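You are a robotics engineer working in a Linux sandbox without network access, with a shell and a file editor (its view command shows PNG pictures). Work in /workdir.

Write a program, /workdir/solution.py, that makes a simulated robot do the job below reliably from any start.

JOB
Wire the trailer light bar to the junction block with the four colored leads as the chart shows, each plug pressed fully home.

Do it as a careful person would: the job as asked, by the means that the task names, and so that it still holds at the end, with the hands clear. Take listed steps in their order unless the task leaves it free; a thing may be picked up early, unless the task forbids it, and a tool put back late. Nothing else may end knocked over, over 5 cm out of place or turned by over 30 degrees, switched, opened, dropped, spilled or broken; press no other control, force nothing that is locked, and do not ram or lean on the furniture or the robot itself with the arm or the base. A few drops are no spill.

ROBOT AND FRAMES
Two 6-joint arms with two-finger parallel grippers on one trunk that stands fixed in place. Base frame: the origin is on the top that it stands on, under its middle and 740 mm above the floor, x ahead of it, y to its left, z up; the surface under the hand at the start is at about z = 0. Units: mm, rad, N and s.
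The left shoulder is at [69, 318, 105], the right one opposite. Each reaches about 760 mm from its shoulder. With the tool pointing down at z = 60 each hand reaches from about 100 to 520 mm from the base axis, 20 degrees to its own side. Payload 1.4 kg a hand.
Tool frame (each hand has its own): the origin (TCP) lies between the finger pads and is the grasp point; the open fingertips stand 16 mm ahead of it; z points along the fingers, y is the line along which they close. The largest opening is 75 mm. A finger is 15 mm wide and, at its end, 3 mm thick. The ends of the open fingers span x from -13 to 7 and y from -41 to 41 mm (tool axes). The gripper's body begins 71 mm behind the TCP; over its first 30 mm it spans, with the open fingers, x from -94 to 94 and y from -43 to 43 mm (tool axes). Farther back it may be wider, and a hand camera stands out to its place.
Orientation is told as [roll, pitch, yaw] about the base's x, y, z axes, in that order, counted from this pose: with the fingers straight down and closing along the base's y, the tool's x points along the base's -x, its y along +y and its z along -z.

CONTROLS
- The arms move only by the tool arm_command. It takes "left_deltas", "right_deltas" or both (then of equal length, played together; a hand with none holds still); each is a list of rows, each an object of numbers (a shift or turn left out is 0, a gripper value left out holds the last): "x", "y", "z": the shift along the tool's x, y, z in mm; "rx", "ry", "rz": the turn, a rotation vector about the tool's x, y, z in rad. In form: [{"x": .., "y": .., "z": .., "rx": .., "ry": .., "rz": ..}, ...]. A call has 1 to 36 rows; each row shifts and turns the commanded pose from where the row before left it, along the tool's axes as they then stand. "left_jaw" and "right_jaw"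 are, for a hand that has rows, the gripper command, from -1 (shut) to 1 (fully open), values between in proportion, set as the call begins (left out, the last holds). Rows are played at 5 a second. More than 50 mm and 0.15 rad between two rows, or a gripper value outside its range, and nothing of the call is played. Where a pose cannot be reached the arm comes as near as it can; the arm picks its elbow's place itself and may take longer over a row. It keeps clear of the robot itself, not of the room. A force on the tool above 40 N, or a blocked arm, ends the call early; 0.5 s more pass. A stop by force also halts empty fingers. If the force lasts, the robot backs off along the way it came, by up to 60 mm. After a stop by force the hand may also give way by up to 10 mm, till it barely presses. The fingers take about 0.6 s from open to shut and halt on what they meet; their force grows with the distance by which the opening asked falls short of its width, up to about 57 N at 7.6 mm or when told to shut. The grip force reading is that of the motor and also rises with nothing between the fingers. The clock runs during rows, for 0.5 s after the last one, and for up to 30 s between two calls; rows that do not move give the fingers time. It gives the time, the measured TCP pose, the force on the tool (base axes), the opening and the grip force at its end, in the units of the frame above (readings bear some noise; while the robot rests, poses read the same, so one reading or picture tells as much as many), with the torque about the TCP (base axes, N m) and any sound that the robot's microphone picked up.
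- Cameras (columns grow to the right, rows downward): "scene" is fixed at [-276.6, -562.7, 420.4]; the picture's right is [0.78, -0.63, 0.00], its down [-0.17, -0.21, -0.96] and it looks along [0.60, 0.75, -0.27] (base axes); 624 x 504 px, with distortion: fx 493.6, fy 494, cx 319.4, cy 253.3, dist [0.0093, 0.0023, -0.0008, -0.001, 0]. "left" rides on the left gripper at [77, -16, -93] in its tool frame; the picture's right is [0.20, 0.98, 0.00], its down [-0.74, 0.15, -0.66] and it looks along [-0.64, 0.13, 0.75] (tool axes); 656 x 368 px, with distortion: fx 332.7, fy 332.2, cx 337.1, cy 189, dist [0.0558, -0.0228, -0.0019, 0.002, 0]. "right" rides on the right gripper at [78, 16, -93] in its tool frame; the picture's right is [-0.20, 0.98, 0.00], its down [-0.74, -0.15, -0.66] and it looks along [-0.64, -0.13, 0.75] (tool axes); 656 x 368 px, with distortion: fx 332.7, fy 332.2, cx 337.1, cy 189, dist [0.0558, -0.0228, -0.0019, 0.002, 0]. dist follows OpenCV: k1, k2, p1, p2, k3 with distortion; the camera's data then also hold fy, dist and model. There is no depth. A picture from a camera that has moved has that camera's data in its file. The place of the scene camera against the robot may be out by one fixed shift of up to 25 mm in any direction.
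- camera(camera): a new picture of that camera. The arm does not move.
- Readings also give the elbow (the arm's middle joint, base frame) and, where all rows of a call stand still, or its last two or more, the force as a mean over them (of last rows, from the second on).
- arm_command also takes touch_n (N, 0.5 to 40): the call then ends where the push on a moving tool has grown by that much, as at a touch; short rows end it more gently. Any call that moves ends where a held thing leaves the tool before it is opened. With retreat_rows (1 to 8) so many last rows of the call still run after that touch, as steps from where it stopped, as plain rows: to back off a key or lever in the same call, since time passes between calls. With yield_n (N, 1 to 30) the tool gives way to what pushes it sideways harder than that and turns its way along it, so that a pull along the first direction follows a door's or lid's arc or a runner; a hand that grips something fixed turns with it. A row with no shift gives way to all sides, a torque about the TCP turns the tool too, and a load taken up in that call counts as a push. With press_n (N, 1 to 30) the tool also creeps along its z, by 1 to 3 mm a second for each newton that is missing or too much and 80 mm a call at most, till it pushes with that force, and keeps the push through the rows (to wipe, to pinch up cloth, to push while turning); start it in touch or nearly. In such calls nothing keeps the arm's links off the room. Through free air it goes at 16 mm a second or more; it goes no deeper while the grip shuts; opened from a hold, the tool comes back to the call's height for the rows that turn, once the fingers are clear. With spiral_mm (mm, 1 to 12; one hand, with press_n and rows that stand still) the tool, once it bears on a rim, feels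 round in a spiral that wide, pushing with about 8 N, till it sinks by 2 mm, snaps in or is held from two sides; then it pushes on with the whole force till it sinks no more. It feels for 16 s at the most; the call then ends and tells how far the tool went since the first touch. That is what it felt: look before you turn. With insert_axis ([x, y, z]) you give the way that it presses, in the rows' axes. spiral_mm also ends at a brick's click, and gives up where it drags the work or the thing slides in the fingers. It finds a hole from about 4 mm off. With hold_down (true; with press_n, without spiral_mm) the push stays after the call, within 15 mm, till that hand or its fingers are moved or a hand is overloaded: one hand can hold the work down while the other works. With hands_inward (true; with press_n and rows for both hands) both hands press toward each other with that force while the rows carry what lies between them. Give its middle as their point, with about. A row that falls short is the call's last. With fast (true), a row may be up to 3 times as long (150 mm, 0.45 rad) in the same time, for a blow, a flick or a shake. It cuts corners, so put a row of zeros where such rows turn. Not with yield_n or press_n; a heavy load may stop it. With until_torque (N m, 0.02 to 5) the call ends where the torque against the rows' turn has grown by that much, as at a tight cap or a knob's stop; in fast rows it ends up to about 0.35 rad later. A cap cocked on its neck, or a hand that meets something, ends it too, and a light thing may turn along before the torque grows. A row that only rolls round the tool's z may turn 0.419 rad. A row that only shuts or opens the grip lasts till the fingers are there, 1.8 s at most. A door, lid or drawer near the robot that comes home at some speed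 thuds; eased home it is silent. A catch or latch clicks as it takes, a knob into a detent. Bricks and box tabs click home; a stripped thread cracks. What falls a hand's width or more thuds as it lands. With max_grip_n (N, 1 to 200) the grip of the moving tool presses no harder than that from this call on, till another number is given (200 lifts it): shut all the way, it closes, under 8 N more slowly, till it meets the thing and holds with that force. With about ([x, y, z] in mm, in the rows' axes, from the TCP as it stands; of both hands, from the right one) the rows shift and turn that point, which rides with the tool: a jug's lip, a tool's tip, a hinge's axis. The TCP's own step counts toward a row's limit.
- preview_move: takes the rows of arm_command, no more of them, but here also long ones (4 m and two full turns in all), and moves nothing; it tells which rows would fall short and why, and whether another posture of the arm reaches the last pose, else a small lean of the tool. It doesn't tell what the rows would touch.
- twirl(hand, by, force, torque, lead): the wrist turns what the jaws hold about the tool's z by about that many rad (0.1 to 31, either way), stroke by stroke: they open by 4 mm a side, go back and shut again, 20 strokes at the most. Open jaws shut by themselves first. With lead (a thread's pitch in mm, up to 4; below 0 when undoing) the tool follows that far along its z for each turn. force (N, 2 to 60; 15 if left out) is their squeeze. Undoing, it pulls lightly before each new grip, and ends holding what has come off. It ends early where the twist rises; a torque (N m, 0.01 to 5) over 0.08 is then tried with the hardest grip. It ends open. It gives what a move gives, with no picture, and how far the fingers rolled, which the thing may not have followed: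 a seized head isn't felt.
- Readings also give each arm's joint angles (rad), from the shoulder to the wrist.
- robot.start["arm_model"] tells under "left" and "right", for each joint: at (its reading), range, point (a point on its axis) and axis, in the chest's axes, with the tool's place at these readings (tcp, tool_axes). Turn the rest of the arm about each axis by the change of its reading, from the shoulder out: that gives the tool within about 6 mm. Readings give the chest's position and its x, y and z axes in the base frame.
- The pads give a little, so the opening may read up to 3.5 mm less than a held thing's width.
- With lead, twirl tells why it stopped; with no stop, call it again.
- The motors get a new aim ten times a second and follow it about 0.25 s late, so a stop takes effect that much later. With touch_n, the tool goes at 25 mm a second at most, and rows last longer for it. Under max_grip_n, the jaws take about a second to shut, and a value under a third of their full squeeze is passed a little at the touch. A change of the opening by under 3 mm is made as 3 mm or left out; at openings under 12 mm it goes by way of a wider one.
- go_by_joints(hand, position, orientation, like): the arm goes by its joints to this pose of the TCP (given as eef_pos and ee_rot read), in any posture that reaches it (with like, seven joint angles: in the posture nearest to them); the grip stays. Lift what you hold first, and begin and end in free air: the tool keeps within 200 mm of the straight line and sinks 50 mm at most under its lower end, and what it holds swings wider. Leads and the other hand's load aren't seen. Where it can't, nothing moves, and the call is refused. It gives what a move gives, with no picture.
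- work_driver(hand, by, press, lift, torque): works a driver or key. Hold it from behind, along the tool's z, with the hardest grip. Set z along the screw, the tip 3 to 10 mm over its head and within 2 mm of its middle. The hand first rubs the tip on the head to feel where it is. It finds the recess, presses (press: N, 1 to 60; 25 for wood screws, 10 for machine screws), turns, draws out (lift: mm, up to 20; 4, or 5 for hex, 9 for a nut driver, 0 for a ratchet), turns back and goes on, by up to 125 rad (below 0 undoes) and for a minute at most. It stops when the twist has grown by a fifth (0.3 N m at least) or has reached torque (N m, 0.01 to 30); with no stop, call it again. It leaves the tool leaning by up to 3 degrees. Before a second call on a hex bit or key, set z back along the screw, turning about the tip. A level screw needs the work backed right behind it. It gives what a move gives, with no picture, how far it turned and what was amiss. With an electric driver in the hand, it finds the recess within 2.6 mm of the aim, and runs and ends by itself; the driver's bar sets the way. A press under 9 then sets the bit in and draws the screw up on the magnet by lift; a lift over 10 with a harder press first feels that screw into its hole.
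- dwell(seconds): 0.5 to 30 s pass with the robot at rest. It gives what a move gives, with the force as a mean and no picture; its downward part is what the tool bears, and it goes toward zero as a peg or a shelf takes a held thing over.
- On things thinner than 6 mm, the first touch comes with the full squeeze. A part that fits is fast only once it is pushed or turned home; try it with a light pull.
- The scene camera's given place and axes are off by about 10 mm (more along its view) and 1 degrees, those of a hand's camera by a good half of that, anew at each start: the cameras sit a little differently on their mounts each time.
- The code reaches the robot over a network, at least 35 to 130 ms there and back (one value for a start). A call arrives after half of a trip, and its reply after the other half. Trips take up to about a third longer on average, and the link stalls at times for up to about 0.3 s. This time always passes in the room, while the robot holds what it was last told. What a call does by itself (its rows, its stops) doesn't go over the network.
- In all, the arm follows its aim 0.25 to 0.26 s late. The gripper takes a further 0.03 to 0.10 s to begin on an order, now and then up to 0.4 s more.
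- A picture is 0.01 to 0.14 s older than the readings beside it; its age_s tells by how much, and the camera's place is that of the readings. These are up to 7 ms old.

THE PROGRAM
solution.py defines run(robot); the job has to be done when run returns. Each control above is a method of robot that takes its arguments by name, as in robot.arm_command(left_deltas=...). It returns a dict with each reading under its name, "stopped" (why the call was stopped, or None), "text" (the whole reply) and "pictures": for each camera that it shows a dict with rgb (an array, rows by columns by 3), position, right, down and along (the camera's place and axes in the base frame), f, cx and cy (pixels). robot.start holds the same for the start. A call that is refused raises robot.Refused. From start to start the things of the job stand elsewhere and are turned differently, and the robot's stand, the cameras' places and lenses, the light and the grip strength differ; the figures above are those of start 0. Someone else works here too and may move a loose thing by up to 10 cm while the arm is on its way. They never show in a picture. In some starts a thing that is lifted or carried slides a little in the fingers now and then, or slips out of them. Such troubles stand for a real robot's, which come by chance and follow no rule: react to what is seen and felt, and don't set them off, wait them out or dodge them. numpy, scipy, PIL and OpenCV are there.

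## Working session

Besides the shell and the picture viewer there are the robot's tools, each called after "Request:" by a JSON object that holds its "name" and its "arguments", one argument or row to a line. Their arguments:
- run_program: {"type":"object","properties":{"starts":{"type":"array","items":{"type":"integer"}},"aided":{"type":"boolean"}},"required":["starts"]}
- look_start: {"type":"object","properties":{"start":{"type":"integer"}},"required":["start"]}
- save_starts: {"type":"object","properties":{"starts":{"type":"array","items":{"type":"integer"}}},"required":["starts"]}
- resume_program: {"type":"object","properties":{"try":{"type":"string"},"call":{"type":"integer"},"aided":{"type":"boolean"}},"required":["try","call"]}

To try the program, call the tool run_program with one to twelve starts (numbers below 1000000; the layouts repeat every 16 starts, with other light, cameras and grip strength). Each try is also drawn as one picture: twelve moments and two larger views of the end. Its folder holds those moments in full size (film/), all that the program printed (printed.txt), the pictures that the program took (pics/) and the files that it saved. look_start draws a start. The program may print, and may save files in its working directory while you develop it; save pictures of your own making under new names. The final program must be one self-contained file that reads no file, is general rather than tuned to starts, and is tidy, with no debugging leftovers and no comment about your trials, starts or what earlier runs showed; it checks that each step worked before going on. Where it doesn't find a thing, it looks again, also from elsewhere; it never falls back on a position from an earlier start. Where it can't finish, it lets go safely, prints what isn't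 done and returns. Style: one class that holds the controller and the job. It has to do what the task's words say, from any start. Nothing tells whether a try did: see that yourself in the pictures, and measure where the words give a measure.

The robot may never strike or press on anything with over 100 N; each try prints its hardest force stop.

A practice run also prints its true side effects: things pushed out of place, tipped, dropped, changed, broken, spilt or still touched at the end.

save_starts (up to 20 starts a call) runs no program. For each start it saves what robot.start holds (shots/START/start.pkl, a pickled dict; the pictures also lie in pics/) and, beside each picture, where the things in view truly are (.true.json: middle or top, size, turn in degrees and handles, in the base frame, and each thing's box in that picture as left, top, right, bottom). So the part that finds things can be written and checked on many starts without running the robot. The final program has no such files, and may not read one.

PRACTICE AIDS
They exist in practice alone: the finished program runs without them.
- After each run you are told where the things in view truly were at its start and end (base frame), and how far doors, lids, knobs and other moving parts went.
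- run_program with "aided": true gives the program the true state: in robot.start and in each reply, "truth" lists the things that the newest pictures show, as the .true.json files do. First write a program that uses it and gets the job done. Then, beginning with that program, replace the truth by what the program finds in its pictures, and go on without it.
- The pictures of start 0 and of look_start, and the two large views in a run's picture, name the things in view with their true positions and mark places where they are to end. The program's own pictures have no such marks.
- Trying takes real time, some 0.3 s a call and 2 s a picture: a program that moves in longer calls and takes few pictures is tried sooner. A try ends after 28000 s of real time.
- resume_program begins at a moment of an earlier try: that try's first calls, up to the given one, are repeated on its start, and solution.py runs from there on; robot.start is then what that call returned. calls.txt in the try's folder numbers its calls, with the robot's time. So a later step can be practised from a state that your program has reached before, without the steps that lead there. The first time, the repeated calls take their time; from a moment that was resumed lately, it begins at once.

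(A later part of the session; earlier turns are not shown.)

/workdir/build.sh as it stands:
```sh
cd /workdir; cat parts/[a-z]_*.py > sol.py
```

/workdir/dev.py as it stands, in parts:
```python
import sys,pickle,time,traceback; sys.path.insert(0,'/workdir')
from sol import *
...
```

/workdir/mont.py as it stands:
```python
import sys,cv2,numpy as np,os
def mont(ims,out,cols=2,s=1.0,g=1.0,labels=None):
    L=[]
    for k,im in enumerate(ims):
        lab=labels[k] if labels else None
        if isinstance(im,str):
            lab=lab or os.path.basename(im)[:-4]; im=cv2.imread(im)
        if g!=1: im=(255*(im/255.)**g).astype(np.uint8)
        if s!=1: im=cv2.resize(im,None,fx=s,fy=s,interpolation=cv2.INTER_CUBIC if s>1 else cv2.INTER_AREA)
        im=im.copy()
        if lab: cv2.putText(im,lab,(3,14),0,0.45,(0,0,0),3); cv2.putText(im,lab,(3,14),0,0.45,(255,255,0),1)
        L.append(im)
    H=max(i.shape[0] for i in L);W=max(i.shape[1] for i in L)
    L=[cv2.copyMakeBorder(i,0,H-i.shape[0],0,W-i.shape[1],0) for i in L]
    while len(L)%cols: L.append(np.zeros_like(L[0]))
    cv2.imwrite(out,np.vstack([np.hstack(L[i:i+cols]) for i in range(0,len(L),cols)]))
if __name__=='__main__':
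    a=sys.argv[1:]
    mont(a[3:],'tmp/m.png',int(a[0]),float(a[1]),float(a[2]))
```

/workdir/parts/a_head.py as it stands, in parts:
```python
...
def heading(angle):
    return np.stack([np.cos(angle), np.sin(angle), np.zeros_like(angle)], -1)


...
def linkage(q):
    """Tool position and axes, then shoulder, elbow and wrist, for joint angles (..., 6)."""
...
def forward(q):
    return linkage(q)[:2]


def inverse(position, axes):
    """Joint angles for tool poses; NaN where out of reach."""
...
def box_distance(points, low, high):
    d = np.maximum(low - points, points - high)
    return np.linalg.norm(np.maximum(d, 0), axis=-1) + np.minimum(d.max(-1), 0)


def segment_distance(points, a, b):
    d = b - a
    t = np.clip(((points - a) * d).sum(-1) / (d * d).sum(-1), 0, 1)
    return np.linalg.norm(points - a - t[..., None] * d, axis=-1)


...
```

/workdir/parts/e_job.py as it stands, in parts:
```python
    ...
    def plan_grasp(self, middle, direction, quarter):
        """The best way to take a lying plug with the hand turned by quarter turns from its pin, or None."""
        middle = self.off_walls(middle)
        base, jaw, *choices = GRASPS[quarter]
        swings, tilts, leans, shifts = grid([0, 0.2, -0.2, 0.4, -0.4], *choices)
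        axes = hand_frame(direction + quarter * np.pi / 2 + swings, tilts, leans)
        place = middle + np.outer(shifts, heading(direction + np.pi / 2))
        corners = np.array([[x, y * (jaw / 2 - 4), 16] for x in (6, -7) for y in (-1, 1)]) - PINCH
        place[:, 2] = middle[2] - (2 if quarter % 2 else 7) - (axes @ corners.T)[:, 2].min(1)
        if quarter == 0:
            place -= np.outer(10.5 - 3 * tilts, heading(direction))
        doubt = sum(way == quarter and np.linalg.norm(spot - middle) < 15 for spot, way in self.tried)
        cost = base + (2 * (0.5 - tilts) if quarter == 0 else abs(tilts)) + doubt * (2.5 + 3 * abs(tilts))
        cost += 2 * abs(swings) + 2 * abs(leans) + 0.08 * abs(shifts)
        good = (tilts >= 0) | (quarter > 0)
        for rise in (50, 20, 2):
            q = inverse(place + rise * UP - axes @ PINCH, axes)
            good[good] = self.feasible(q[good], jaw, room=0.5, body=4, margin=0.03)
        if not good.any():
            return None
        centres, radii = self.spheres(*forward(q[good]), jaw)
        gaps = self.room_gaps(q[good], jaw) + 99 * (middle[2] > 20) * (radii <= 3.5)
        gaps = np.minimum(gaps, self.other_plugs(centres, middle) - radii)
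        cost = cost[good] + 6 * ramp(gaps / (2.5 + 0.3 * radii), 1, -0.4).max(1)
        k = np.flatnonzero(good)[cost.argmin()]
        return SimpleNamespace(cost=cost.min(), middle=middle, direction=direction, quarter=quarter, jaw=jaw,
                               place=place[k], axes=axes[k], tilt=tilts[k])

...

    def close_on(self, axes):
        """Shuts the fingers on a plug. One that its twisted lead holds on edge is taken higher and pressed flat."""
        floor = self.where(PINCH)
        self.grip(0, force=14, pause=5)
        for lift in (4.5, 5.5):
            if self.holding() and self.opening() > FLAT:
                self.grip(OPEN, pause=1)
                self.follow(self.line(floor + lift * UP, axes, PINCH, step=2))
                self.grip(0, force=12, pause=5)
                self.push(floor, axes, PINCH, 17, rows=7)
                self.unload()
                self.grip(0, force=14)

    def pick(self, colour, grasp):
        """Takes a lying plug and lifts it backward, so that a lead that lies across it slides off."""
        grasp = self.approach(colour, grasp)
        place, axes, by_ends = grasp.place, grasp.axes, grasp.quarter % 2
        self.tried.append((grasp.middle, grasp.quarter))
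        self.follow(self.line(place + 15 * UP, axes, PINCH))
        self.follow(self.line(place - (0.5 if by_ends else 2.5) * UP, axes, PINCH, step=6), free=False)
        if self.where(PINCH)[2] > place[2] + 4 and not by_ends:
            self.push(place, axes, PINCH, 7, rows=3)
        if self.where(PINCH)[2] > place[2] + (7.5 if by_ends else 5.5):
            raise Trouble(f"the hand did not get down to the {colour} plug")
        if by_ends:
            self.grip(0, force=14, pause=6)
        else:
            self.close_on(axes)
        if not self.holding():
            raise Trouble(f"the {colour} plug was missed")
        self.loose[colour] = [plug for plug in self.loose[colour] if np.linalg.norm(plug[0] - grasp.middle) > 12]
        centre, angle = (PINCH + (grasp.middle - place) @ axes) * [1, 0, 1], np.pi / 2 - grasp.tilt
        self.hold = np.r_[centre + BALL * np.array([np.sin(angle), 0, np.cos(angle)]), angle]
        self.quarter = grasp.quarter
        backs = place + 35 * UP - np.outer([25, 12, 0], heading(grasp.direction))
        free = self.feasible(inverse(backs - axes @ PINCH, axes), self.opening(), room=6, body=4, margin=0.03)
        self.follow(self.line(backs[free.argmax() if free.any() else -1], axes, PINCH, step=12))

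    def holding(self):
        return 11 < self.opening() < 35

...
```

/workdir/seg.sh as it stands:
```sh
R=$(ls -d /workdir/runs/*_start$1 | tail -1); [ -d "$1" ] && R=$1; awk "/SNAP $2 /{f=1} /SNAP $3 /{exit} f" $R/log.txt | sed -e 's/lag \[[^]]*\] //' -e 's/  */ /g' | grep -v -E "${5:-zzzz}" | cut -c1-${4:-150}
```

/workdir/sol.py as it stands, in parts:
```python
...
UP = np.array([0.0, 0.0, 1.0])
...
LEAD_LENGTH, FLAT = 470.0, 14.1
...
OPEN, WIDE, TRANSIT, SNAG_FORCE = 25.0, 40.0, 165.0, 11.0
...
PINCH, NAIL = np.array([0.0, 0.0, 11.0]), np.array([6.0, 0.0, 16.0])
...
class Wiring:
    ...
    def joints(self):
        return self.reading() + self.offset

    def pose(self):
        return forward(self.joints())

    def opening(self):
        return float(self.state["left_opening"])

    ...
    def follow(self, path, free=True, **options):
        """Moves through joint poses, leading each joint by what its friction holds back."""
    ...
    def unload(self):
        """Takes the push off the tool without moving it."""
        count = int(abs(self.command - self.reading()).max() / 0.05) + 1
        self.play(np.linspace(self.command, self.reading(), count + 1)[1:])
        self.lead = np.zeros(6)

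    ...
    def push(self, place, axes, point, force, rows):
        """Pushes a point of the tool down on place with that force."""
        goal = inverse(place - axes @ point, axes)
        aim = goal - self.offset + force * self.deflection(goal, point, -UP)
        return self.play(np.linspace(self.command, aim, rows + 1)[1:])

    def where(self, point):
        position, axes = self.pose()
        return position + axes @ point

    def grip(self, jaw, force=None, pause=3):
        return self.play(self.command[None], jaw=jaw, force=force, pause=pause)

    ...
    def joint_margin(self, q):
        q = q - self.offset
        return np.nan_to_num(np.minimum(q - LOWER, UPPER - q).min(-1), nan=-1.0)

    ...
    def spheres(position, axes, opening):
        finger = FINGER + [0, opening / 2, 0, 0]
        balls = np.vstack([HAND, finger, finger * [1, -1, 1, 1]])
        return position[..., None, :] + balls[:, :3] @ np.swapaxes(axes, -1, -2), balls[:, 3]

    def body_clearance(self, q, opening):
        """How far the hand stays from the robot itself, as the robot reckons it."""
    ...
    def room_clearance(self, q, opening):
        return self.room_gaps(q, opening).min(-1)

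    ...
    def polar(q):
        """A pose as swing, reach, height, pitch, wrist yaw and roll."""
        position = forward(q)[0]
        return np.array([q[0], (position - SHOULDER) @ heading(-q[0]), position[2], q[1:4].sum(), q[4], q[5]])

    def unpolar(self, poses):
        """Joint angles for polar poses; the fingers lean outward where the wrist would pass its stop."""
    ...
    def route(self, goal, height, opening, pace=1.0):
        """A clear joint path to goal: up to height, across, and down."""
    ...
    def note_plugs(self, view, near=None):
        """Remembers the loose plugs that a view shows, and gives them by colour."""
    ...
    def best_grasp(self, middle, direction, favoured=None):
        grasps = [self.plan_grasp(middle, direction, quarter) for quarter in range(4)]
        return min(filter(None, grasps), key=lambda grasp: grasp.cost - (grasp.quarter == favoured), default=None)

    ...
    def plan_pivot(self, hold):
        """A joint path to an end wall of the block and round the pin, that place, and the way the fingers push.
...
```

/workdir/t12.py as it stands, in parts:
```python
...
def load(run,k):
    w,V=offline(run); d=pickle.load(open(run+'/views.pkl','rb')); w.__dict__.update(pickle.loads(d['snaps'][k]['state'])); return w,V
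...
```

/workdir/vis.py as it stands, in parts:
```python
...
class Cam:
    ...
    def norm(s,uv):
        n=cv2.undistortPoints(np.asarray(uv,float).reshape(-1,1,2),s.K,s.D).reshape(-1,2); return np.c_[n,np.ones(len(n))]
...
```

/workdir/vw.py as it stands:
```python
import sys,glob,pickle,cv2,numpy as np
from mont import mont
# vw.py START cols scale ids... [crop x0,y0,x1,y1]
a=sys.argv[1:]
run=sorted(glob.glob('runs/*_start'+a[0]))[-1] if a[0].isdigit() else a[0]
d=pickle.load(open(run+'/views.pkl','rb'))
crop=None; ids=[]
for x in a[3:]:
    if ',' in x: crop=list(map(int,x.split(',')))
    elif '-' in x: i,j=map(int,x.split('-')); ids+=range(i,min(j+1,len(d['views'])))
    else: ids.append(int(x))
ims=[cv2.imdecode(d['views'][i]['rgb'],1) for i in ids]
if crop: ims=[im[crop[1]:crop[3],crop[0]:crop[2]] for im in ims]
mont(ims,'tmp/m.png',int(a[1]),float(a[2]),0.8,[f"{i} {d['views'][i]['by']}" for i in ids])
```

```bash
cd /workdir; python - <<'E'
p='parts/e_job.py'; s=open(p).read()
a=s.index("    def close_on(self, axes):"); b=s.index("    def pick(self, colour, grasp):")
s=s[:a]+'''    def close_on(self, grasp):
        """Shuts the fingers on a plug. One that its twisted lead holds on edge is taken higher and pressed flat."""
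        floor, axes = self.where(PINCH) + 5 * grasp.tilt * heading(grasp.direction), grasp.axes
        self.grip(0, force=14, pause=5)
        for lift in (5.3, 6.5):
            if self.holding() and self.opening() > FLAT:
                self.grip(OPEN, pause=1)
                self.follow(inverse(floor + np.outer([6, 12, 12, 9, lift + 1.5, lift], UP) - axes @ PINCH, axes))
                self.grip(0, force=12, pause=5)
                self.push(floor, axes, PINCH, 15, rows=6)
                self.grip(0, force=1)
                self.unload()
                self.grip(0, force=14)

'''+s[b:]
s=s.replace("self.close_on(axes)","self.close_on(grasp)").replace("np.outer(10.5 - 3 * tilts, heading(direction))","8.5 * heading(direction)")
open(p,'w').write(s)
E
sh build.sh; sh seg.sh runs/030_start25 8 11 330 "LOOK|view_of"; python vw.py runs/030_start25 2 1.1 22 24 25 101
```

```text
SNAP 8 call 100 connect ['brown', '2']
PICK brown [-112. 124. 8.] 165 cost 1.09 angle 61 lean -17
 . 18 travel<approach t 207.8 p [151.9 345.6 73.9] F [-0.7, -1.0, 0.4] o 25.0 0.0 
 find 23 brown [(0.72, [-108, 119, 8], 160)] truth [([-113, 123, 7], 90), ([-106, 93, 12], 67)]
 . 2 travel<approach t 211.4 p [155.8 339.3 44.5] F [-0.1, -0.4, 2.3] o 25.0 0.1 
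 find 24 brown [(0.69, [-100, 111, 8], 235), (0.68, [-117, 119, 6], 96)] truth [([-113, 123, 7], 90), ([-108, 92, 12], 68)]
GRASP q 0 cost 5.5 tilt 0.2 lean -0.3 off [-2.3 -6.2 1.5]
 . 11 pick<pick t 217.9 p [137.6 333.3 35.5] F [2.2, -0.1, -0.3] o 25.0 0.1 
 . 3 pick<pick t 219.1 p [137.6 334.5 25.4] F [1.8, -2.3, 11.5] o 24.6 0.1 
 . 3 push<pick t 220.3 p [139.1 333. 24.2] F [-1.0, 0.0, 14.1] o 24.6 0.1 
 . 1 grip<close_on t 226.9 p [146.2 336.4 21. ] F [1.9, 0.8, 9.4] o 0.0 0.0 
TROUBLE the brown plug was missed
 . 2 unload<let_go t 227.9 p [144.9 337. 22.9] F [-1.7, 0.7, 2.1] o 0.0 0.0 
 . 1 grip<let_go t 229.2 p [140.4 334.3 25.9] F [-1.1, -1.2, 4.8] o 24.6 0.1 
SNAP 9 call 113 connect ['brown', '2']
PICK brown [-144. 130. 7.] 168 cost 1.44 angle 79 lean -17
 . 25 travel<approach t 256.7 p [120.3 356.5 116.4] F [-0.4, -0.7, 1.0] o 25.0 0.1 ["left hand out of reach, approached as far as the arm can: row 15 (row 15: the arm would meet the robot's body; short by 7.0 mm and 0.087 rad)"]
TROUBLE the arm was stopped on its way
 . 1 unload<let_go t 257.4 p [120.1 356.4 116.5] F [0.5, -1.1, 0.2] o 25.0 0.2 
 . 1 grip<let_go t 258.8 p [120.8 356.7 116. ] F [0.4, 1.1, 0.2] o 37.1 0.1 
SNAP 10 call 120 connect ['brown', '2']
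PICK brown [-144. 130. 7.] 167 cost 1.54 angle 70 lean -17
 . 24 travel<approach t 283.1 p [116.6 354.7 131.8] F [-0.3, -0.7, 0.3] o 25.0 0.0 ["left hand out of reach, approached as far as the arm can: row 11 (row 11: the arm would meet the robot's body; short by 7.0 mm and 0.07 rad)"]
TROUBLE the arm was stopped on its way
 . 1 unload<let_go t 283.9 p [116.6 354.7 131.7] F [-0.2, -0.3, 1.0] o 25.0 0.0 
 . 1 grip<let_go t 285.3 p [116.5 355.8 131.4] F [1.5, -0.6, 0.8] o 37.1 0.0 ls: cannot access '/workdir/runs/*_startruns/030_start25': No such file or directory
```

View /workdir/tmp/m.png

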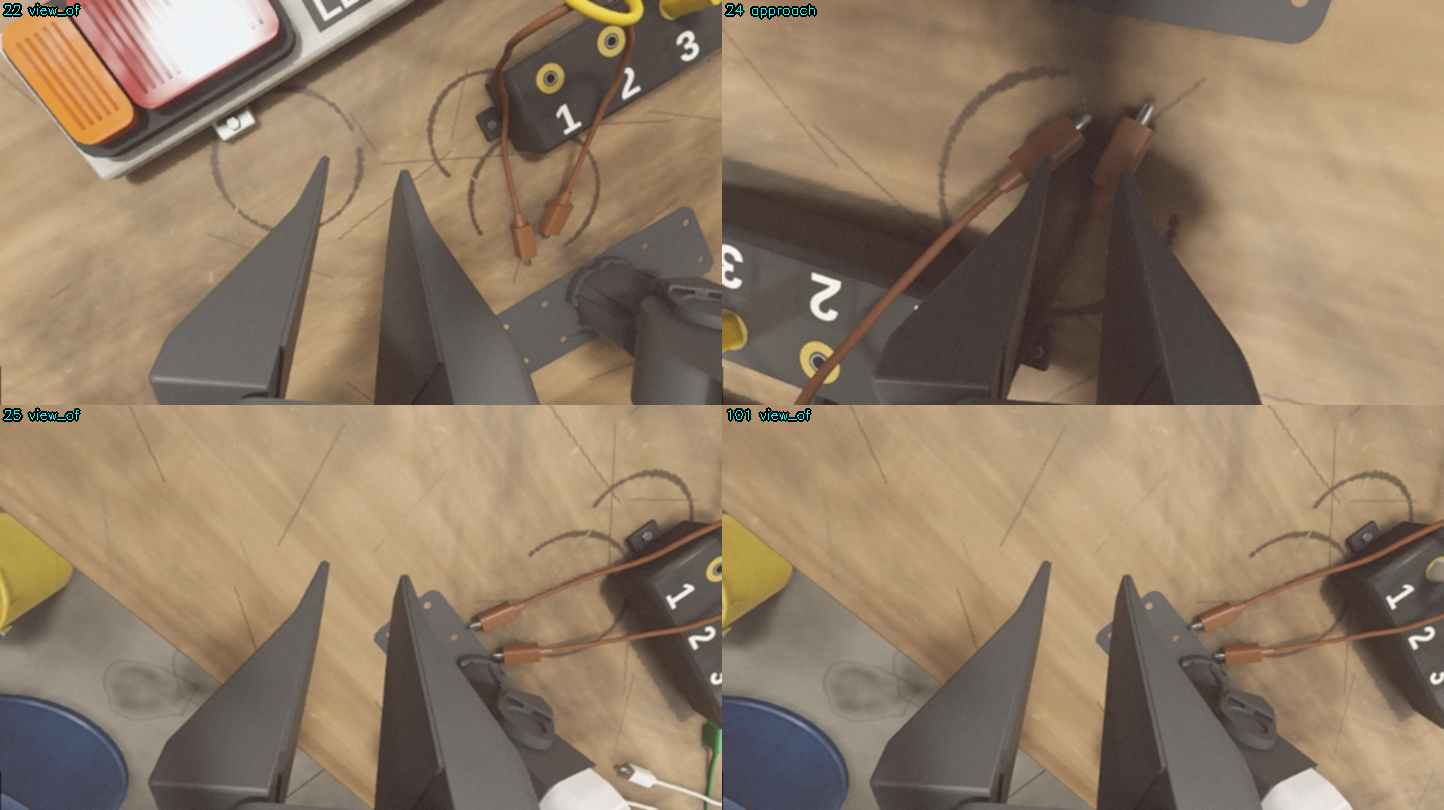

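```bash
cd /workdir; cat > t15.py <<'E'
from t12 import *
def parts(w,q,opening):
    position, axes, shoulder, elbow, wrist = linkage(q - w.offset)
    centres, radii = w.spheres(position, axes, opening); radii=np.maximum(radii,8); foot=SHOULDER*[1,1,0]
    G=[segment_distance(centres, shoulder[..., None, :], elbow[..., None, :]) - 30,segment_distance(centres, foot, shoulder[..., None, :] + 6 * UP) - 44,box_distance(centres, foot - [34, 103, 0], foot + [34, 103, 58]),np.linalg.norm(centres[..., :2], axis=-1) - 55]
    return [(np.round((g-radii).min(-1)),(g-radii).argmin(-1)) for g in G]
def at(w,q): w.reading=lambda: q
if __name__=='__main__':
  w,V=load('runs/030_start25',9); w.opening=lambda:25.
  for vi,tl in ((25,15),(26,11)):
    v=V[vi]; at(w,v['q']); pl=w.note_plugs(v)['brown']
    g=[w.best_grasp(*p) for p in pl]; print([(x.cost,x.quarter,x.tilt,x.middle.round()) if x else None for x in g]); g=min(filter(None,g),key=lambda x:x.cost)
    goal=inverse(g.place+50*UP-g.axes@PINCH,g.axes); path=w.route(goal,TRANSIT,25,1.2); P=parts(w,path,25)
    for i,q in enumerate(path): print(i+1,forward(q)[0].round(),q.round(2),[(int(a[i]),int(b[i])) for a,b in P])
E
python t15.py; grep -h "would meet" runs/030_start25/log.txt | sed -e 's/lag \[[^]]*\] //' -e 's/  */ /g' -e 's/left hand out of reach, approached as far as the arm can//' | cut -c1-200 | awk 'NR%4==1'
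```

```text
[None, (np.float64(1.0), 0, np.float64(0.5), array([109., 351.,  10.]))]
1 [ 78. 478. 175.] [-2.04 -0.49  2.09  1.52  1.24  1.63] [(98, 4), (93, 4), (116, 9), (333, 4)]
2 [ 91. 472. 174.] [-1.96 -0.47  2.07  1.53  1.26  1.52] [(101, 4), (94, 18), (111, 9), (340, 4)]
3 [103. 464. 174.] [-1.88 -0.47  2.07  1.53  1.27  1.41] [(105, 4), (94, 15), (107, 9), (346, 4)]
4 [113. 456. 173.] [-1.8  -0.47  2.06  1.53  1.29  1.3 ] [(109, 4), (93, 15), (104, 9), (353, 4)]
5 [122. 447. 173.] [-1.72 -0.47  2.06  1.53  1.3   1.19] [(105, 19), (91, 12), (101, 9), (356, 2)]
6 [130. 438. 172.] [-1.64 -0.47  2.05  1.53  1.32  1.08] [(101, 19), (87, 9), (100, 9), (352, 2)]
7 [136. 429. 172.] [-1.56 -0.48  2.05  1.53  1.33  0.97] [(98, 19), (82, 9), (98, 9), (349, 2)]
8 [140. 419. 171.] [-1.48 -0.48  2.04  1.53  1.35  0.87] [(93, 8), (77, 8), (98, 9), (343, 0)]
9 [143. 410. 171.] [-1.4  -0.49  2.04  1.53  1.37  0.76] [(87, 8), (71, 8), (97, 9), (321, 0)]
10 [145. 401. 170.] [-1.32 -0.5   2.04  1.53  1.38  0.65] [(81, 8), (65, 8), (97, 9), (300, 0)]
11 [146. 392. 170.] [-1.24 -0.51  2.04  1.53  1.4   0.54] [(76, 8), (59, 8), (97, 9), (280, 0)]
12 [145. 385. 169.] [-1.16 -0.53  2.04  1.53  1.41  0.43] [(71, 8), (54, 8), (97, 8), (262, 0)]
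13 [144. 378. 169.] [-1.08 -0.55  2.04  1.53  1.43  0.32] [(63, 0), (50, 8), (96, 8), (246, 0)]
14 [142. 372. 168.] [-1.   -0.57  2.05  1.53  1.44  0.21] [(50, 0), (46, 8), (95, 8), (233, 0)]
15 [139. 366. 168.] [-0.92 -0.6   2.06  1.53  1.46  0.11] [(37, 0), (43, 8), (94, 8), (224, 0)]
16 [136. 362. 167.] [-0.84 -0.63  2.06  1.53  1.47 -0.  ] [(27, 0), (40, 8), (94, 8), (220, 0)]
17 [134. 359. 167.] [-0.76 -0.66  2.08  1.53  1.49 -0.11] [(20, 0), (38, 8), (93, 8), (220, 0)]
18 [131. 356. 166.] [-0.68 -0.7   2.09  1.54  1.51 -0.22] [(17, 0), (33, 22), (93, 8), (225, 0)]
19 [128. 354. 166.] [-0.6  -0.74  2.1   1.54  1.52 -0.33] [(19, 0), (28, 22), (93, 8), (233, 0)]
20 [125. 353. 165.] [-0.53 -0.79  2.12  1.54  1.54 -0.44] [(24, 0), (23, 22), (93, 22), (244, 0)]
21 [123. 352. 165.] [-0.45 -0.84  2.13  1.54  1.55 -0.54] [(33, 0), (19, 22), (90, 22), (257, 0)]
22 [123. 352. 134.] [-0.45 -0.6   2.2   1.54  1.55 -0.54] [(19, 22), (4, 22), (61, 22), (271, 0)]
23 [123. 352. 103.] [-0.45 -0.19  2.24  1.53  1.55 -0.54] [(13, 22), (0, 22), (30, 8), (294, 22)]
24 [123. 352.  72.] [-0.45 -0.01  2.3   1.43  1.55 -0.54] [(18, 0), (4, 22), (16, 8), (293, 22)]
[(np.float64(1.1400000000000001), 0, np.float64(0.35), array([109., 351.,  10.])), None]
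1 [ 77. 480. 176.] [-2.04 -0.49  2.08  1.51  1.24  1.63] [(99, 4), (94, 4), (118, 9), (334, 4)]
2 [ 90. 474. 175.] [-1.96 -0.46  2.07  1.52  1.26  1.52] [(103, 4), (96, 18), (113, 9), (341, 4)]
3 [102. 467. 175.] [-1.88 -0.46  2.06  1.53  1.27  1.41] [(107, 4), (97, 15), (109, 9), (348, 4)]
4 [112. 459. 174.] [-1.8  -0.46  2.05  1.53  1.29  1.3 ] [(111, 4), (95, 15), (106, 9), (355, 4)]
5 [121. 450. 174.] [-1.73 -0.45  2.05  1.53  1.3   1.19] [(107, 19), (93, 12), (103, 9), (359, 2)]
6 [129. 441. 173.] [-1.65 -0.46  2.04  1.53  1.31  1.08] [(103, 19), (90, 9), (101, 9), (355, 2)]
7 [135. 432. 173.] [-1.57 -0.46  2.04  1.53  1.33  0.97] [(100, 19), (85, 9), (100, 9), (352, 2)]
8 [140. 423. 172.] [-1.49 -0.46  2.03  1.53  1.34  0.86] [(95, 8), (79, 8), (99, 9), (346, 0)]
9 [143. 414. 172.] [-1.42 -0.47  2.03  1.53  1.36  0.75] [(90, 8), (73, 8), (98, 9), (325, 0)]
10 [145. 405. 171.] [-1.34 -0.48  2.03  1.53  1.37  0.63] [(84, 8), (68, 8), (98, 9), (304, 0)]
11 [145. 396. 171.] [-1.26 -0.5   2.03  1.53  1.39  0.52] [(79, 8), (62, 8), (98, 9), (284, 0)]
12 [145. 389. 170.] [-1.18 -0.51  2.03  1.53  1.4   0.41] [(74, 8), (57, 8), (97, 8), (266, 0)]
13 [144. 382. 170.] [-1.11 -0.53  2.03  1.53  1.42  0.3 ] [(62, 0), (53, 8), (97, 8), (250, 0)]
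14 [142. 376. 169.] [-1.03 -0.55  2.04  1.53  1.43  0.19] [(49, 0), (49, 8), (96, 8), (238, 0)]
15 [140. 370. 169.] [-0.95 -0.58  2.05  1.53  1.45  0.08] [(37, 0), (46, 8), (95, 8), (229, 0)]
16 [137. 366. 168.] [-0.87 -0.61  2.06  1.53  1.46 -0.03] [(27, 0), (43, 8), (94, 8), (225, 0)]
17 [134. 362. 168.] [-0.8  -0.64  2.07  1.53  1.48 -0.14] [(21, 0), (42, 8), (94, 8), (225, 0)]
18 [132. 359. 167.] [-0.72 -0.68  2.08  1.53  1.49 -0.25] [(19, 0), (36, 22), (94, 8), (229, 0)]
19 [129. 357. 167.] [-0.64 -0.73  2.09  1.54  1.51 -0.36] [(21, 0), (30, 22), (94, 8), (237, 0)]
20 [127. 356. 166.] [-0.56 -0.77  2.11  1.54  1.52 -0.47] [(27, 0), (26, 22), (94, 22), (248, 0)]
21 [124. 355. 166.] [-0.49 -0.83  2.13  1.54  1.53 -0.58] [(36, 0), (22, 22), (91, 22), (260, 0)]
22 [123. 354. 165.] [-0.41 -0.88  2.15  1.54  1.55 -0.69] [(37, 22), (19, 22), (89, 22), (256, 3)]
23 [123. 354. 134.] [-0.41 -0.65  2.22  1.54  1.55 -0.69] [(19, 22), (4, 22), (60, 22), (273, 3)]
24 [123. 354. 103.] [-0.41 -0.26  2.25  1.53  1.55 -0.69] [(14, 22), (1, 22), (32, 8), (297, 22)]
25 [123. 354.  72.] [-0.41 -0.15  2.34  1.41  1.55 -0.69] [(24, 27), (5, 22), (14, 22), (296, 22)]
 . 25 travel<approach t 256.7 p [120.3 356.5 116.4] F [-0.4, -0.7, 1.0] o 25.0 0.1 [": row 15 (row 15: the arm would meet the robot's body; short by 7.0 mm and 0.087 rad)"]
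 . 24 travel<approach t 363.1 p [117.9 355.7 128.1] F [-0.5, -1.0, 0.1] o 25.3 0.0 [": row 12 (row 12: the arm would meet the robot's body; short by 9.0 mm and 0.105 rad)"]
 . 25 travel<approach t 469.7 p [117.8 358. 126.3] F [1.5, 0.4, 1.7] o 26.2 0.0 [": row 14 (row 14: the arm would meet the robot's body; short by 9.0 mm and 0.087 rad)"]
 . 24 travel<approach t 577.2 p [118. 356.6 126.8] F [-0.9, 0.0, 0.4] o 26.6 0.0 [": row 12 (row 12: the arm would meet the robot's body; short by 7.0 mm and 0.087 rad)"]
 . 25 travel<approach t 1143.2 p [119. 358.1 106.8] F [0.0, -0.8, 0.6] o 25.3 0.1 [": row 16 (row 16: the arm would meet the robot's body; short by 6.0 mm and 0.07 rad)"]
 . 25 travel<approach t 1249.7 p [117.6 356.5 128.7] F [0.4, -0.5, 0.7] o 25.3 0.0 [": row 14 (row 14: the arm would meet the robot's body; short by 9.0 mm and 0.105 rad)"]
 . 24 travel<approach t 1352.2 p [118.6 357.3 115.7] F [0.5, -0.3, 0.7] o 25.3 0.0 [": row 13 (row 13: the arm would meet the robot's body; short by 6.0 mm and 0.07 rad)"]
 . 25 travel<approach t 1453.1 p [115.6 355.6 133.5] F [-0.2, -0.5, 1.1] o 25.3 0.1 [": row 13 (row 13: the arm would meet the robot's body; short by 7.0 mm and 0.087 rad)"]
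 . 24 travel<approach t 1572.2 p [118.3 357. 118. ] F [0.8, 0.1, 0.9] o 25.0 0.0 [": row 13 (row 13: the arm would meet the robot's body; short by 7.0 mm and 0.087 rad)"]
 . 25 travel<approach t 1682.3 p [118.1 357.2 125.3] F [0.5, -1.9, 1.7] o 25.0 0.2 [": row 14 (row 14: the arm would meet the robot's body; short by 6.0 mm and 0.07 rad)"]
 . 15 travel<view_of t 1749.3 p [117.9 356. 98.3] F [0.3, 0.6, -0.1] o 25.0 0.0 [": row 1 (row 1: the arm would meet the robot's body; short by 6.0 mm and 0.07 rad)"]
 . 11 pick<pick t 1853.5 p [127.2 346.6 44.2] F [-0.5, -1.4, 0.5] o 25.0 0.1 [": row 3 (row 3: the arm would meet the robot's body; short by 1.0 mm and 0.087 rad)"]
 . 12 travel<approach t 1873.8 p [120.6 353.2 124.7] F [-1.5, -0.1, -0.4] o 25.0 0.0 [": row 24 (row 24: the arm would meet the robot's body; short by 5.0 mm and 0.052 rad)"]
 . 25 travel<approach t 1974.9 p [116.6 356.6 126.3] F [-0.3, -1.6, 0.7] o 25.0 0.1 [": row 14 (row 14: the arm would meet the robot's body; short by 9.0 mm and 0.105 rad)"]
```

```bash
cd /workdir; cat build.sh; mkdir -p tmp/old; cat tmp/parts_030/*.py > tmp/old/sol.py; cp dev.py t12.py t15.py mont.py tmp/old/; sed -i "s#sys.path.insert(0,'/workdir')#sys.path.insert(0,'/workdir/tmp/old')#" tmp/old/dev.py; python tmp/old/t15.py | cut -c1-150 | awk 'NR<27'
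```

```text
cd /workdir; cat parts/[a-z]_*.py > sol.py
[None, (np.float64(1.44), 0, np.float64(0.2), array([109., 351.,  10.]))]
1 [ 77. 478. 175.] [-2.04 -0.5   2.09  1.51  1.24  1.62] [(98, 4), (92, 4), (116, 9), (332, 4)]
2 [ 89. 473. 174.] [-1.97 -0.48  2.08  1.52  1.25  1.5 ] [(102, 4), (95, 18), (112, 9), (340, 4)]
3 [100. 466. 174.] [-1.9  -0.46  2.06  1.53  1.26  1.39] [(106, 4), (95, 15), (108, 9), (347, 4)]
4 [110. 459. 173.] [-1.83 -0.45  2.06  1.53  1.27  1.28] [(110, 19), (94, 15), (104, 9), (354, 4)]
5 [119. 451. 173.] [-1.75 -0.45  2.05  1.53  1.29  1.16] [(106, 19), (92, 12), (102, 9), (358, 2)]
6 [126. 442. 172.] [-1.68 -0.45  2.05  1.53  1.3   1.05] [(102, 19), (89, 9), (100, 9), (355, 2)]
7 [132. 433. 172.] [-1.61 -0.45  2.04  1.53  1.31  0.93] [(99, 19), (85, 9), (98, 9), (352, 2)]
8 [136. 425. 172.] [-1.54 -0.46  2.04  1.53  1.32  0.82] [(95, 8), (79, 8), (97, 9), (346, 0)]
9 [139. 416. 171.] [-1.47 -0.46  2.03  1.53  1.34  0.7 ] [(89, 8), (73, 8), (96, 9), (325, 0)]
10 [141. 407. 171.] [-1.39 -0.47  2.03  1.53  1.35  0.59] [(84, 8), (67, 8), (96, 9), (305, 0)]
11 [141. 400. 170.] [-1.32 -0.49  2.03  1.53  1.36  0.47] [(78, 8), (62, 8), (95, 9), (285, 0)]
12 [141. 392. 170.] [-1.25 -0.51  2.03  1.53  1.37  0.36] [(71, 0), (57, 8), (95, 8), (267, 0)]
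13 [140. 385. 169.] [-1.18 -0.53  2.04  1.53  1.38  0.24] [(57, 0), (53, 8), (94, 8), (252, 0)]
14 [138. 379. 169.] [-1.11 -0.55  2.04  1.53  1.4   0.13] [(44, 0), (49, 8), (94, 8), (240, 0)]
15 [136. 374. 168.] [-1.03 -0.58  2.05  1.53  1.41  0.01] [(32, 0), (46, 8), (93, 8), (231, 0)]
16 [134. 370. 168.] [-0.96 -0.62  2.06  1.53  1.42 -0.1 ] [(24, 0), (44, 8), (92, 8), (227, 0)]
17 [131. 366. 167.] [-0.89 -0.66  2.07  1.53  1.43 -0.22] [(20, 0), (42, 8), (92, 8), (227, 0)]
18 [128. 363. 167.] [-0.82 -0.7   2.09  1.53  1.44 -0.33] [(20, 0), (36, 22), (92, 8), (231, 0)]
19 [125. 360. 166.] [-0.75 -0.75  2.1   1.53  1.46 -0.45] [(24, 0), (30, 22), (93, 8), (239, 0)]
20 [123. 358. 166.] [-0.67 -0.8   2.12  1.54  1.47 -0.56] [(32, 0), (25, 22), (93, 22), (249, 0)]
21 [121. 357. 165.] [-0.6  -0.87  2.14  1.54  1.48 -0.67] [(38, 22), (21, 22), (90, 22), (261, 3)]
22 [119. 355. 165.] [-0.53 -0.93  2.16  1.54  1.49 -0.79] [(35, 22), (18, 22), (88, 22), (255, 3)]
23 [119. 355. 134.] [-0.53 -0.72  2.23  1.54  1.49 -0.79] [(18, 22), (3, 22), (58, 22), (273, 3)]
24 [119. 355. 103.] [-0.53 -0.33  2.27  1.53  1.49 -0.79] [(12, 22), (-1, 22), (29, 8), (297, 22)]
25 [119. 355.  72.] [-0.53 -0.27  2.37  1.4   1.49 -0.79] [(21, 27), (4, 22), (12, 22), (297, 22)]
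```

```bash
cd /workdir; cat > tmp/old/t16.py <<'E'
from t15 import *
def show(w,goal,height,opening,pace):
    a, b = w.polar(w.joints()), w.polar(goal); print('a',a.round(2),'b',b.round(2),w.joint_margin(w.joints()),w.joint_margin(goal))
    for reach, swing in [(reach, None) for reach in (0, 170, 210, 250, 290)] + [(0, 0), (0, 1), (210, 0), (210, 1)]:
        lifted = [np.maximum(p, [-9, 0, height, -9, -9, -9]) for p in (a, b)]
        outward = [np.maximum(p, [-9, reach, 0, -9, -9, -9]) for p in lifted]
        if swing is not None: outward = [np.r_[lifted[swing][0], p[1:]] for p in outward]
        stops = [a, lifted[0], outward[0], outward[1], lifted[1], b]; poses = []
        for p, n in zip(stops, stops[1:]):
            length = np.linalg.norm((n - p) * [max(p[1], n[1], 250), 1, 1, 200, 250, 250]); count = int(np.ceil(length / (30 * pace)))
            poses += [p + (n - p) * (i + 1) / count for i in range(count)]
        path = w.unpolar(np.array(poses or [b])); path[-1] = goal
        m=w.joint_margin(path); B=w.body_clearance(path,opening); R=w.room_clearance(path,opening)
        print(reach,swing,len(path),'margin',m.min().round(3),m.argmin(),path[m.argmin()].round(2),'body',np.nanmin(B).round(),np.nanargmin(B),'room',np.nanmin(R).round(),np.nanargmin(R))
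    return path
w,V=load('runs/030_start26',23); w.opening=lambda:25.
v=V[59]; at(w,v['q']); pl=w.note_plugs(v)['white']
g=min(filter(None,[w.best_grasp(*p) for p in pl]),key=lambda x:x.cost); print(g.middle,g.tilt,[p[0].round() for p in pl])
goal=inverse(g.place+50*UP-g.axes@PINCH,g.axes); path=show(w,goal,TRANSIT,25,1.2)
P=parts(w,path,25); print([(int(a[-3]),int(b[-3])) for a,b in P], np.linalg.norm(linkage(path-w.offset)[4][:,:2],axis=1).round())
w,V=load('runs/030_start27',16); w.opening=lambda:14.; at(w,V[45]['q'])
path,wall,inw=w.plan_pivot(w.hold); print(V[45]['by'],w.pose()[0],forward(path[0])[0]); show(w,path[0],80,14,0.9)
E
python tmp/old/t16.py
```

```text
[166.077  10.226   7.927] 0.5 [array([166.,  10.,   8.]), array([132.,  36.,   8.])]
a [  0.5  237.01 177.81   3.31   0.89   1.31] b [  1.51 303.64  68.32   3.52   1.9   -0.68] 0.12021489440744171 0.06267607510216311
0 None 21 margin 0.035 4 [0.78 0.14 1.59 1.51 1.17 0.76] body 5.0 17 room 60.0 20
170 None 21 margin 0.035 4 [0.78 0.14 1.59 1.51 1.17 0.76] body 5.0 17 room 60.0 20
210 None 21 margin 0.035 4 [0.78 0.14 1.59 1.51 1.17 0.76] body 5.0 17 room 60.0 20
250 None 22 margin 0.035 5 [0.78 0.17 1.56 1.51 1.17 0.76] body 5.0 18 room 60.0 21
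290 None 23 margin 0.035 5 [0.73 0.27 1.46 1.51 1.11 0.87] body 5.0 19 room 60.0 22
0 0 28 margin 0.035 3 [0.5  0.14 1.61 1.51 1.14 0.81] body 5.0 24 room 60.0 27
0 1 26 margin 0.035 10 [1.51 0.14 1.61 1.51 1.14 0.81] body -69.0 9 room 60.0 25
210 0 28 margin 0.035 3 [0.5  0.14 1.61 1.51 1.14 0.81] body 5.0 24 room 60.0 27
210 1 26 margin 0.035 10 [1.51 0.14 1.61 1.51 1.14 0.81] body -69.0 9 room 60.0 25
[(125, 0), (220, 0), (192, 22), (9, 5)] [311. 275. 238. 200. 160. 121.  81.  80.  80.  80.  80.  81.  81.  81.  82.  82.  83.  85.  86.  88.  91.  94.  97. 115. 133. 146.]
check_hold [319.054  26.597  54.174] [237.715 143.703  41.77 ]
a [  0.93 374.09  54.17   3.3    1.77  -0.24] b [  0.58 234.15  41.77   2.85   1.16  -0.93] 0.059445294727451525 0.655938486467488
0 None 15 margin 0.04 0 [ 0.93  0.7   1.11  1.45  1.77 -0.24] body 75.0 13 room 23.0 14
170 None 15 margin 0.04 0 [ 0.93  0.7   1.11  1.45  1.77 -0.24] body 75.0 13 room 23.0 14
210 None 15 margin 0.04 0 [ 0.93  0.7   1.11  1.45  1.77 -0.24] body 75.0 13 room 23.0 14
250 None 16 margin 0.04 0 [ 0.93  0.7   1.11  1.45  1.77 -0.24] body 75.0 14 room 23.0 15
290 None 17 margin 0.04 0 [ 0.93  0.7   1.11  1.45  1.77 -0.24] body 75.0 15 room 23.0 16
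0 0 18 margin 0.04 0 [ 0.93  0.7   1.11  1.45  1.77 -0.24] body 75.0 16 room 23.0 17
0 1 19 margin 0.04 2 [ 0.79  0.7   1.11  1.45  1.77 -0.24] body 75.0 17 room 10.0 3
210 0 18 margin 0.04 0 [ 0.93  0.7   1.11  1.45  1.77 -0.24] body 75.0 16 room 23.0 17
210 1 19 margin 0.04 2 [ 0.79  0.7   1.11  1.45  1.77 -0.24] body 75.0 17 room 10.0 3
```

```bash
cd /workdir; sed -i 's/key=lambda x:x.cost); print(g.middle/key=lambda x:x.middle[0]); print(g.middle/; s/show(w,path\[0\],80,14,0.9)/show(w,path[0],165,14,0.9)/' tmp/old/t16.py; python tmp/old/t16.py
```

```text
[132.214  36.21    7.733] 0.35 [array([166.,  10.,   8.]), array([132.,  36.,   8.])]
a [  0.5  237.01 177.81   3.31   0.89   1.31] b [  1.45 278.41  69.24   3.52   1.64  -0.59] 0.12021489440744171 0.05911406950099085
0 None 20 margin 0.035 5 [0.84 0.15 1.6  1.51 1.15 0.64] body -8.0 16 room 63.0 19
170 None 20 margin 0.035 5 [0.84 0.15 1.6  1.51 1.15 0.64] body -8.0 16 room 63.0 19
210 None 20 margin 0.035 5 [0.84 0.15 1.6  1.51 1.15 0.64] body -8.0 16 room 63.0 19
250 None 21 margin 0.035 6 [0.84 0.17 1.56 1.51 1.15 0.64] body -8.0 17 room 63.0 20
290 None 23 margin 0.035 20 [ 1.45  0.3   1.48  1.51  1.64 -0.59] body -8.0 19 room 63.0 22
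0 0 26 margin 0.035 4 [0.5  0.14 1.61 1.51 1.14 0.68] body -8.0 22 room 63.0 25
0 1 25 margin 0.035 11 [1.45 0.14 1.61 1.51 1.14 0.68] body -62.0 8 room 63.0 24
210 0 26 margin 0.035 4 [0.5  0.14 1.61 1.51 1.14 0.68] body -8.0 22 room 63.0 25
210 1 25 margin 0.035 11 [1.45 0.14 1.61 1.51 1.14 0.68] body -62.0 8 room 63.0 24
[(109, 0), (184, 0), (164, 22), (-3, 5)] [313. 279. 244. 208. 171. 134.  96.  95.  96.  96.  97.  97.  97.  97.  97.  98.  98.  98.  98.  99.  99. 100. 113. 130. 144.]
check_hold [319.054  26.597  54.174] [237.715 143.703  41.77 ]
a [  0.93 374.09  54.17   3.3    1.77  -0.24] b [  0.58 234.15  41.77   2.85   1.16  -0.93] 0.059445294727451525 0.655938486467488
0 None 22 margin -1.0 4 [ 0.93   nan   nan   nan  1.77 -0.24] body 75.0 20 room 23.0 21
170 None 22 margin -1.0 4 [ 0.93   nan   nan   nan  1.77 -0.24] body 75.0 20 room 23.0 21
210 None 22 margin -1.0 4 [ 0.93   nan   nan   nan  1.77 -0.24] body 75.0 20 room 23.0 21
250 None 23 margin -1.0 4 [ 0.93   nan   nan   nan  1.77 -0.24] body 75.0 21 room 23.0 22
290 None 24 margin -1.0 4 [ 0.93   nan   nan   nan  1.77 -0.24] body 75.0 22 room 23.0 23
0 0 25 margin -1.0 4 [ 0.93   nan   nan   nan  1.77 -0.24] body 75.0 23 room 23.0 24
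0 1 26 margin -1.0 4 [ 0.93   nan   nan   nan  1.77 -0.24] body 75.0 24 room 23.0 25
210 0 25 margin -1.0 4 [ 0.93   nan   nan   nan  1.77 -0.24] body 75.0 23 room 23.0 24
210 1 26 margin -1.0 4 [ 0.93   nan   nan   nan  1.77 -0.24] body 75.0 24 room 23.0 25
```

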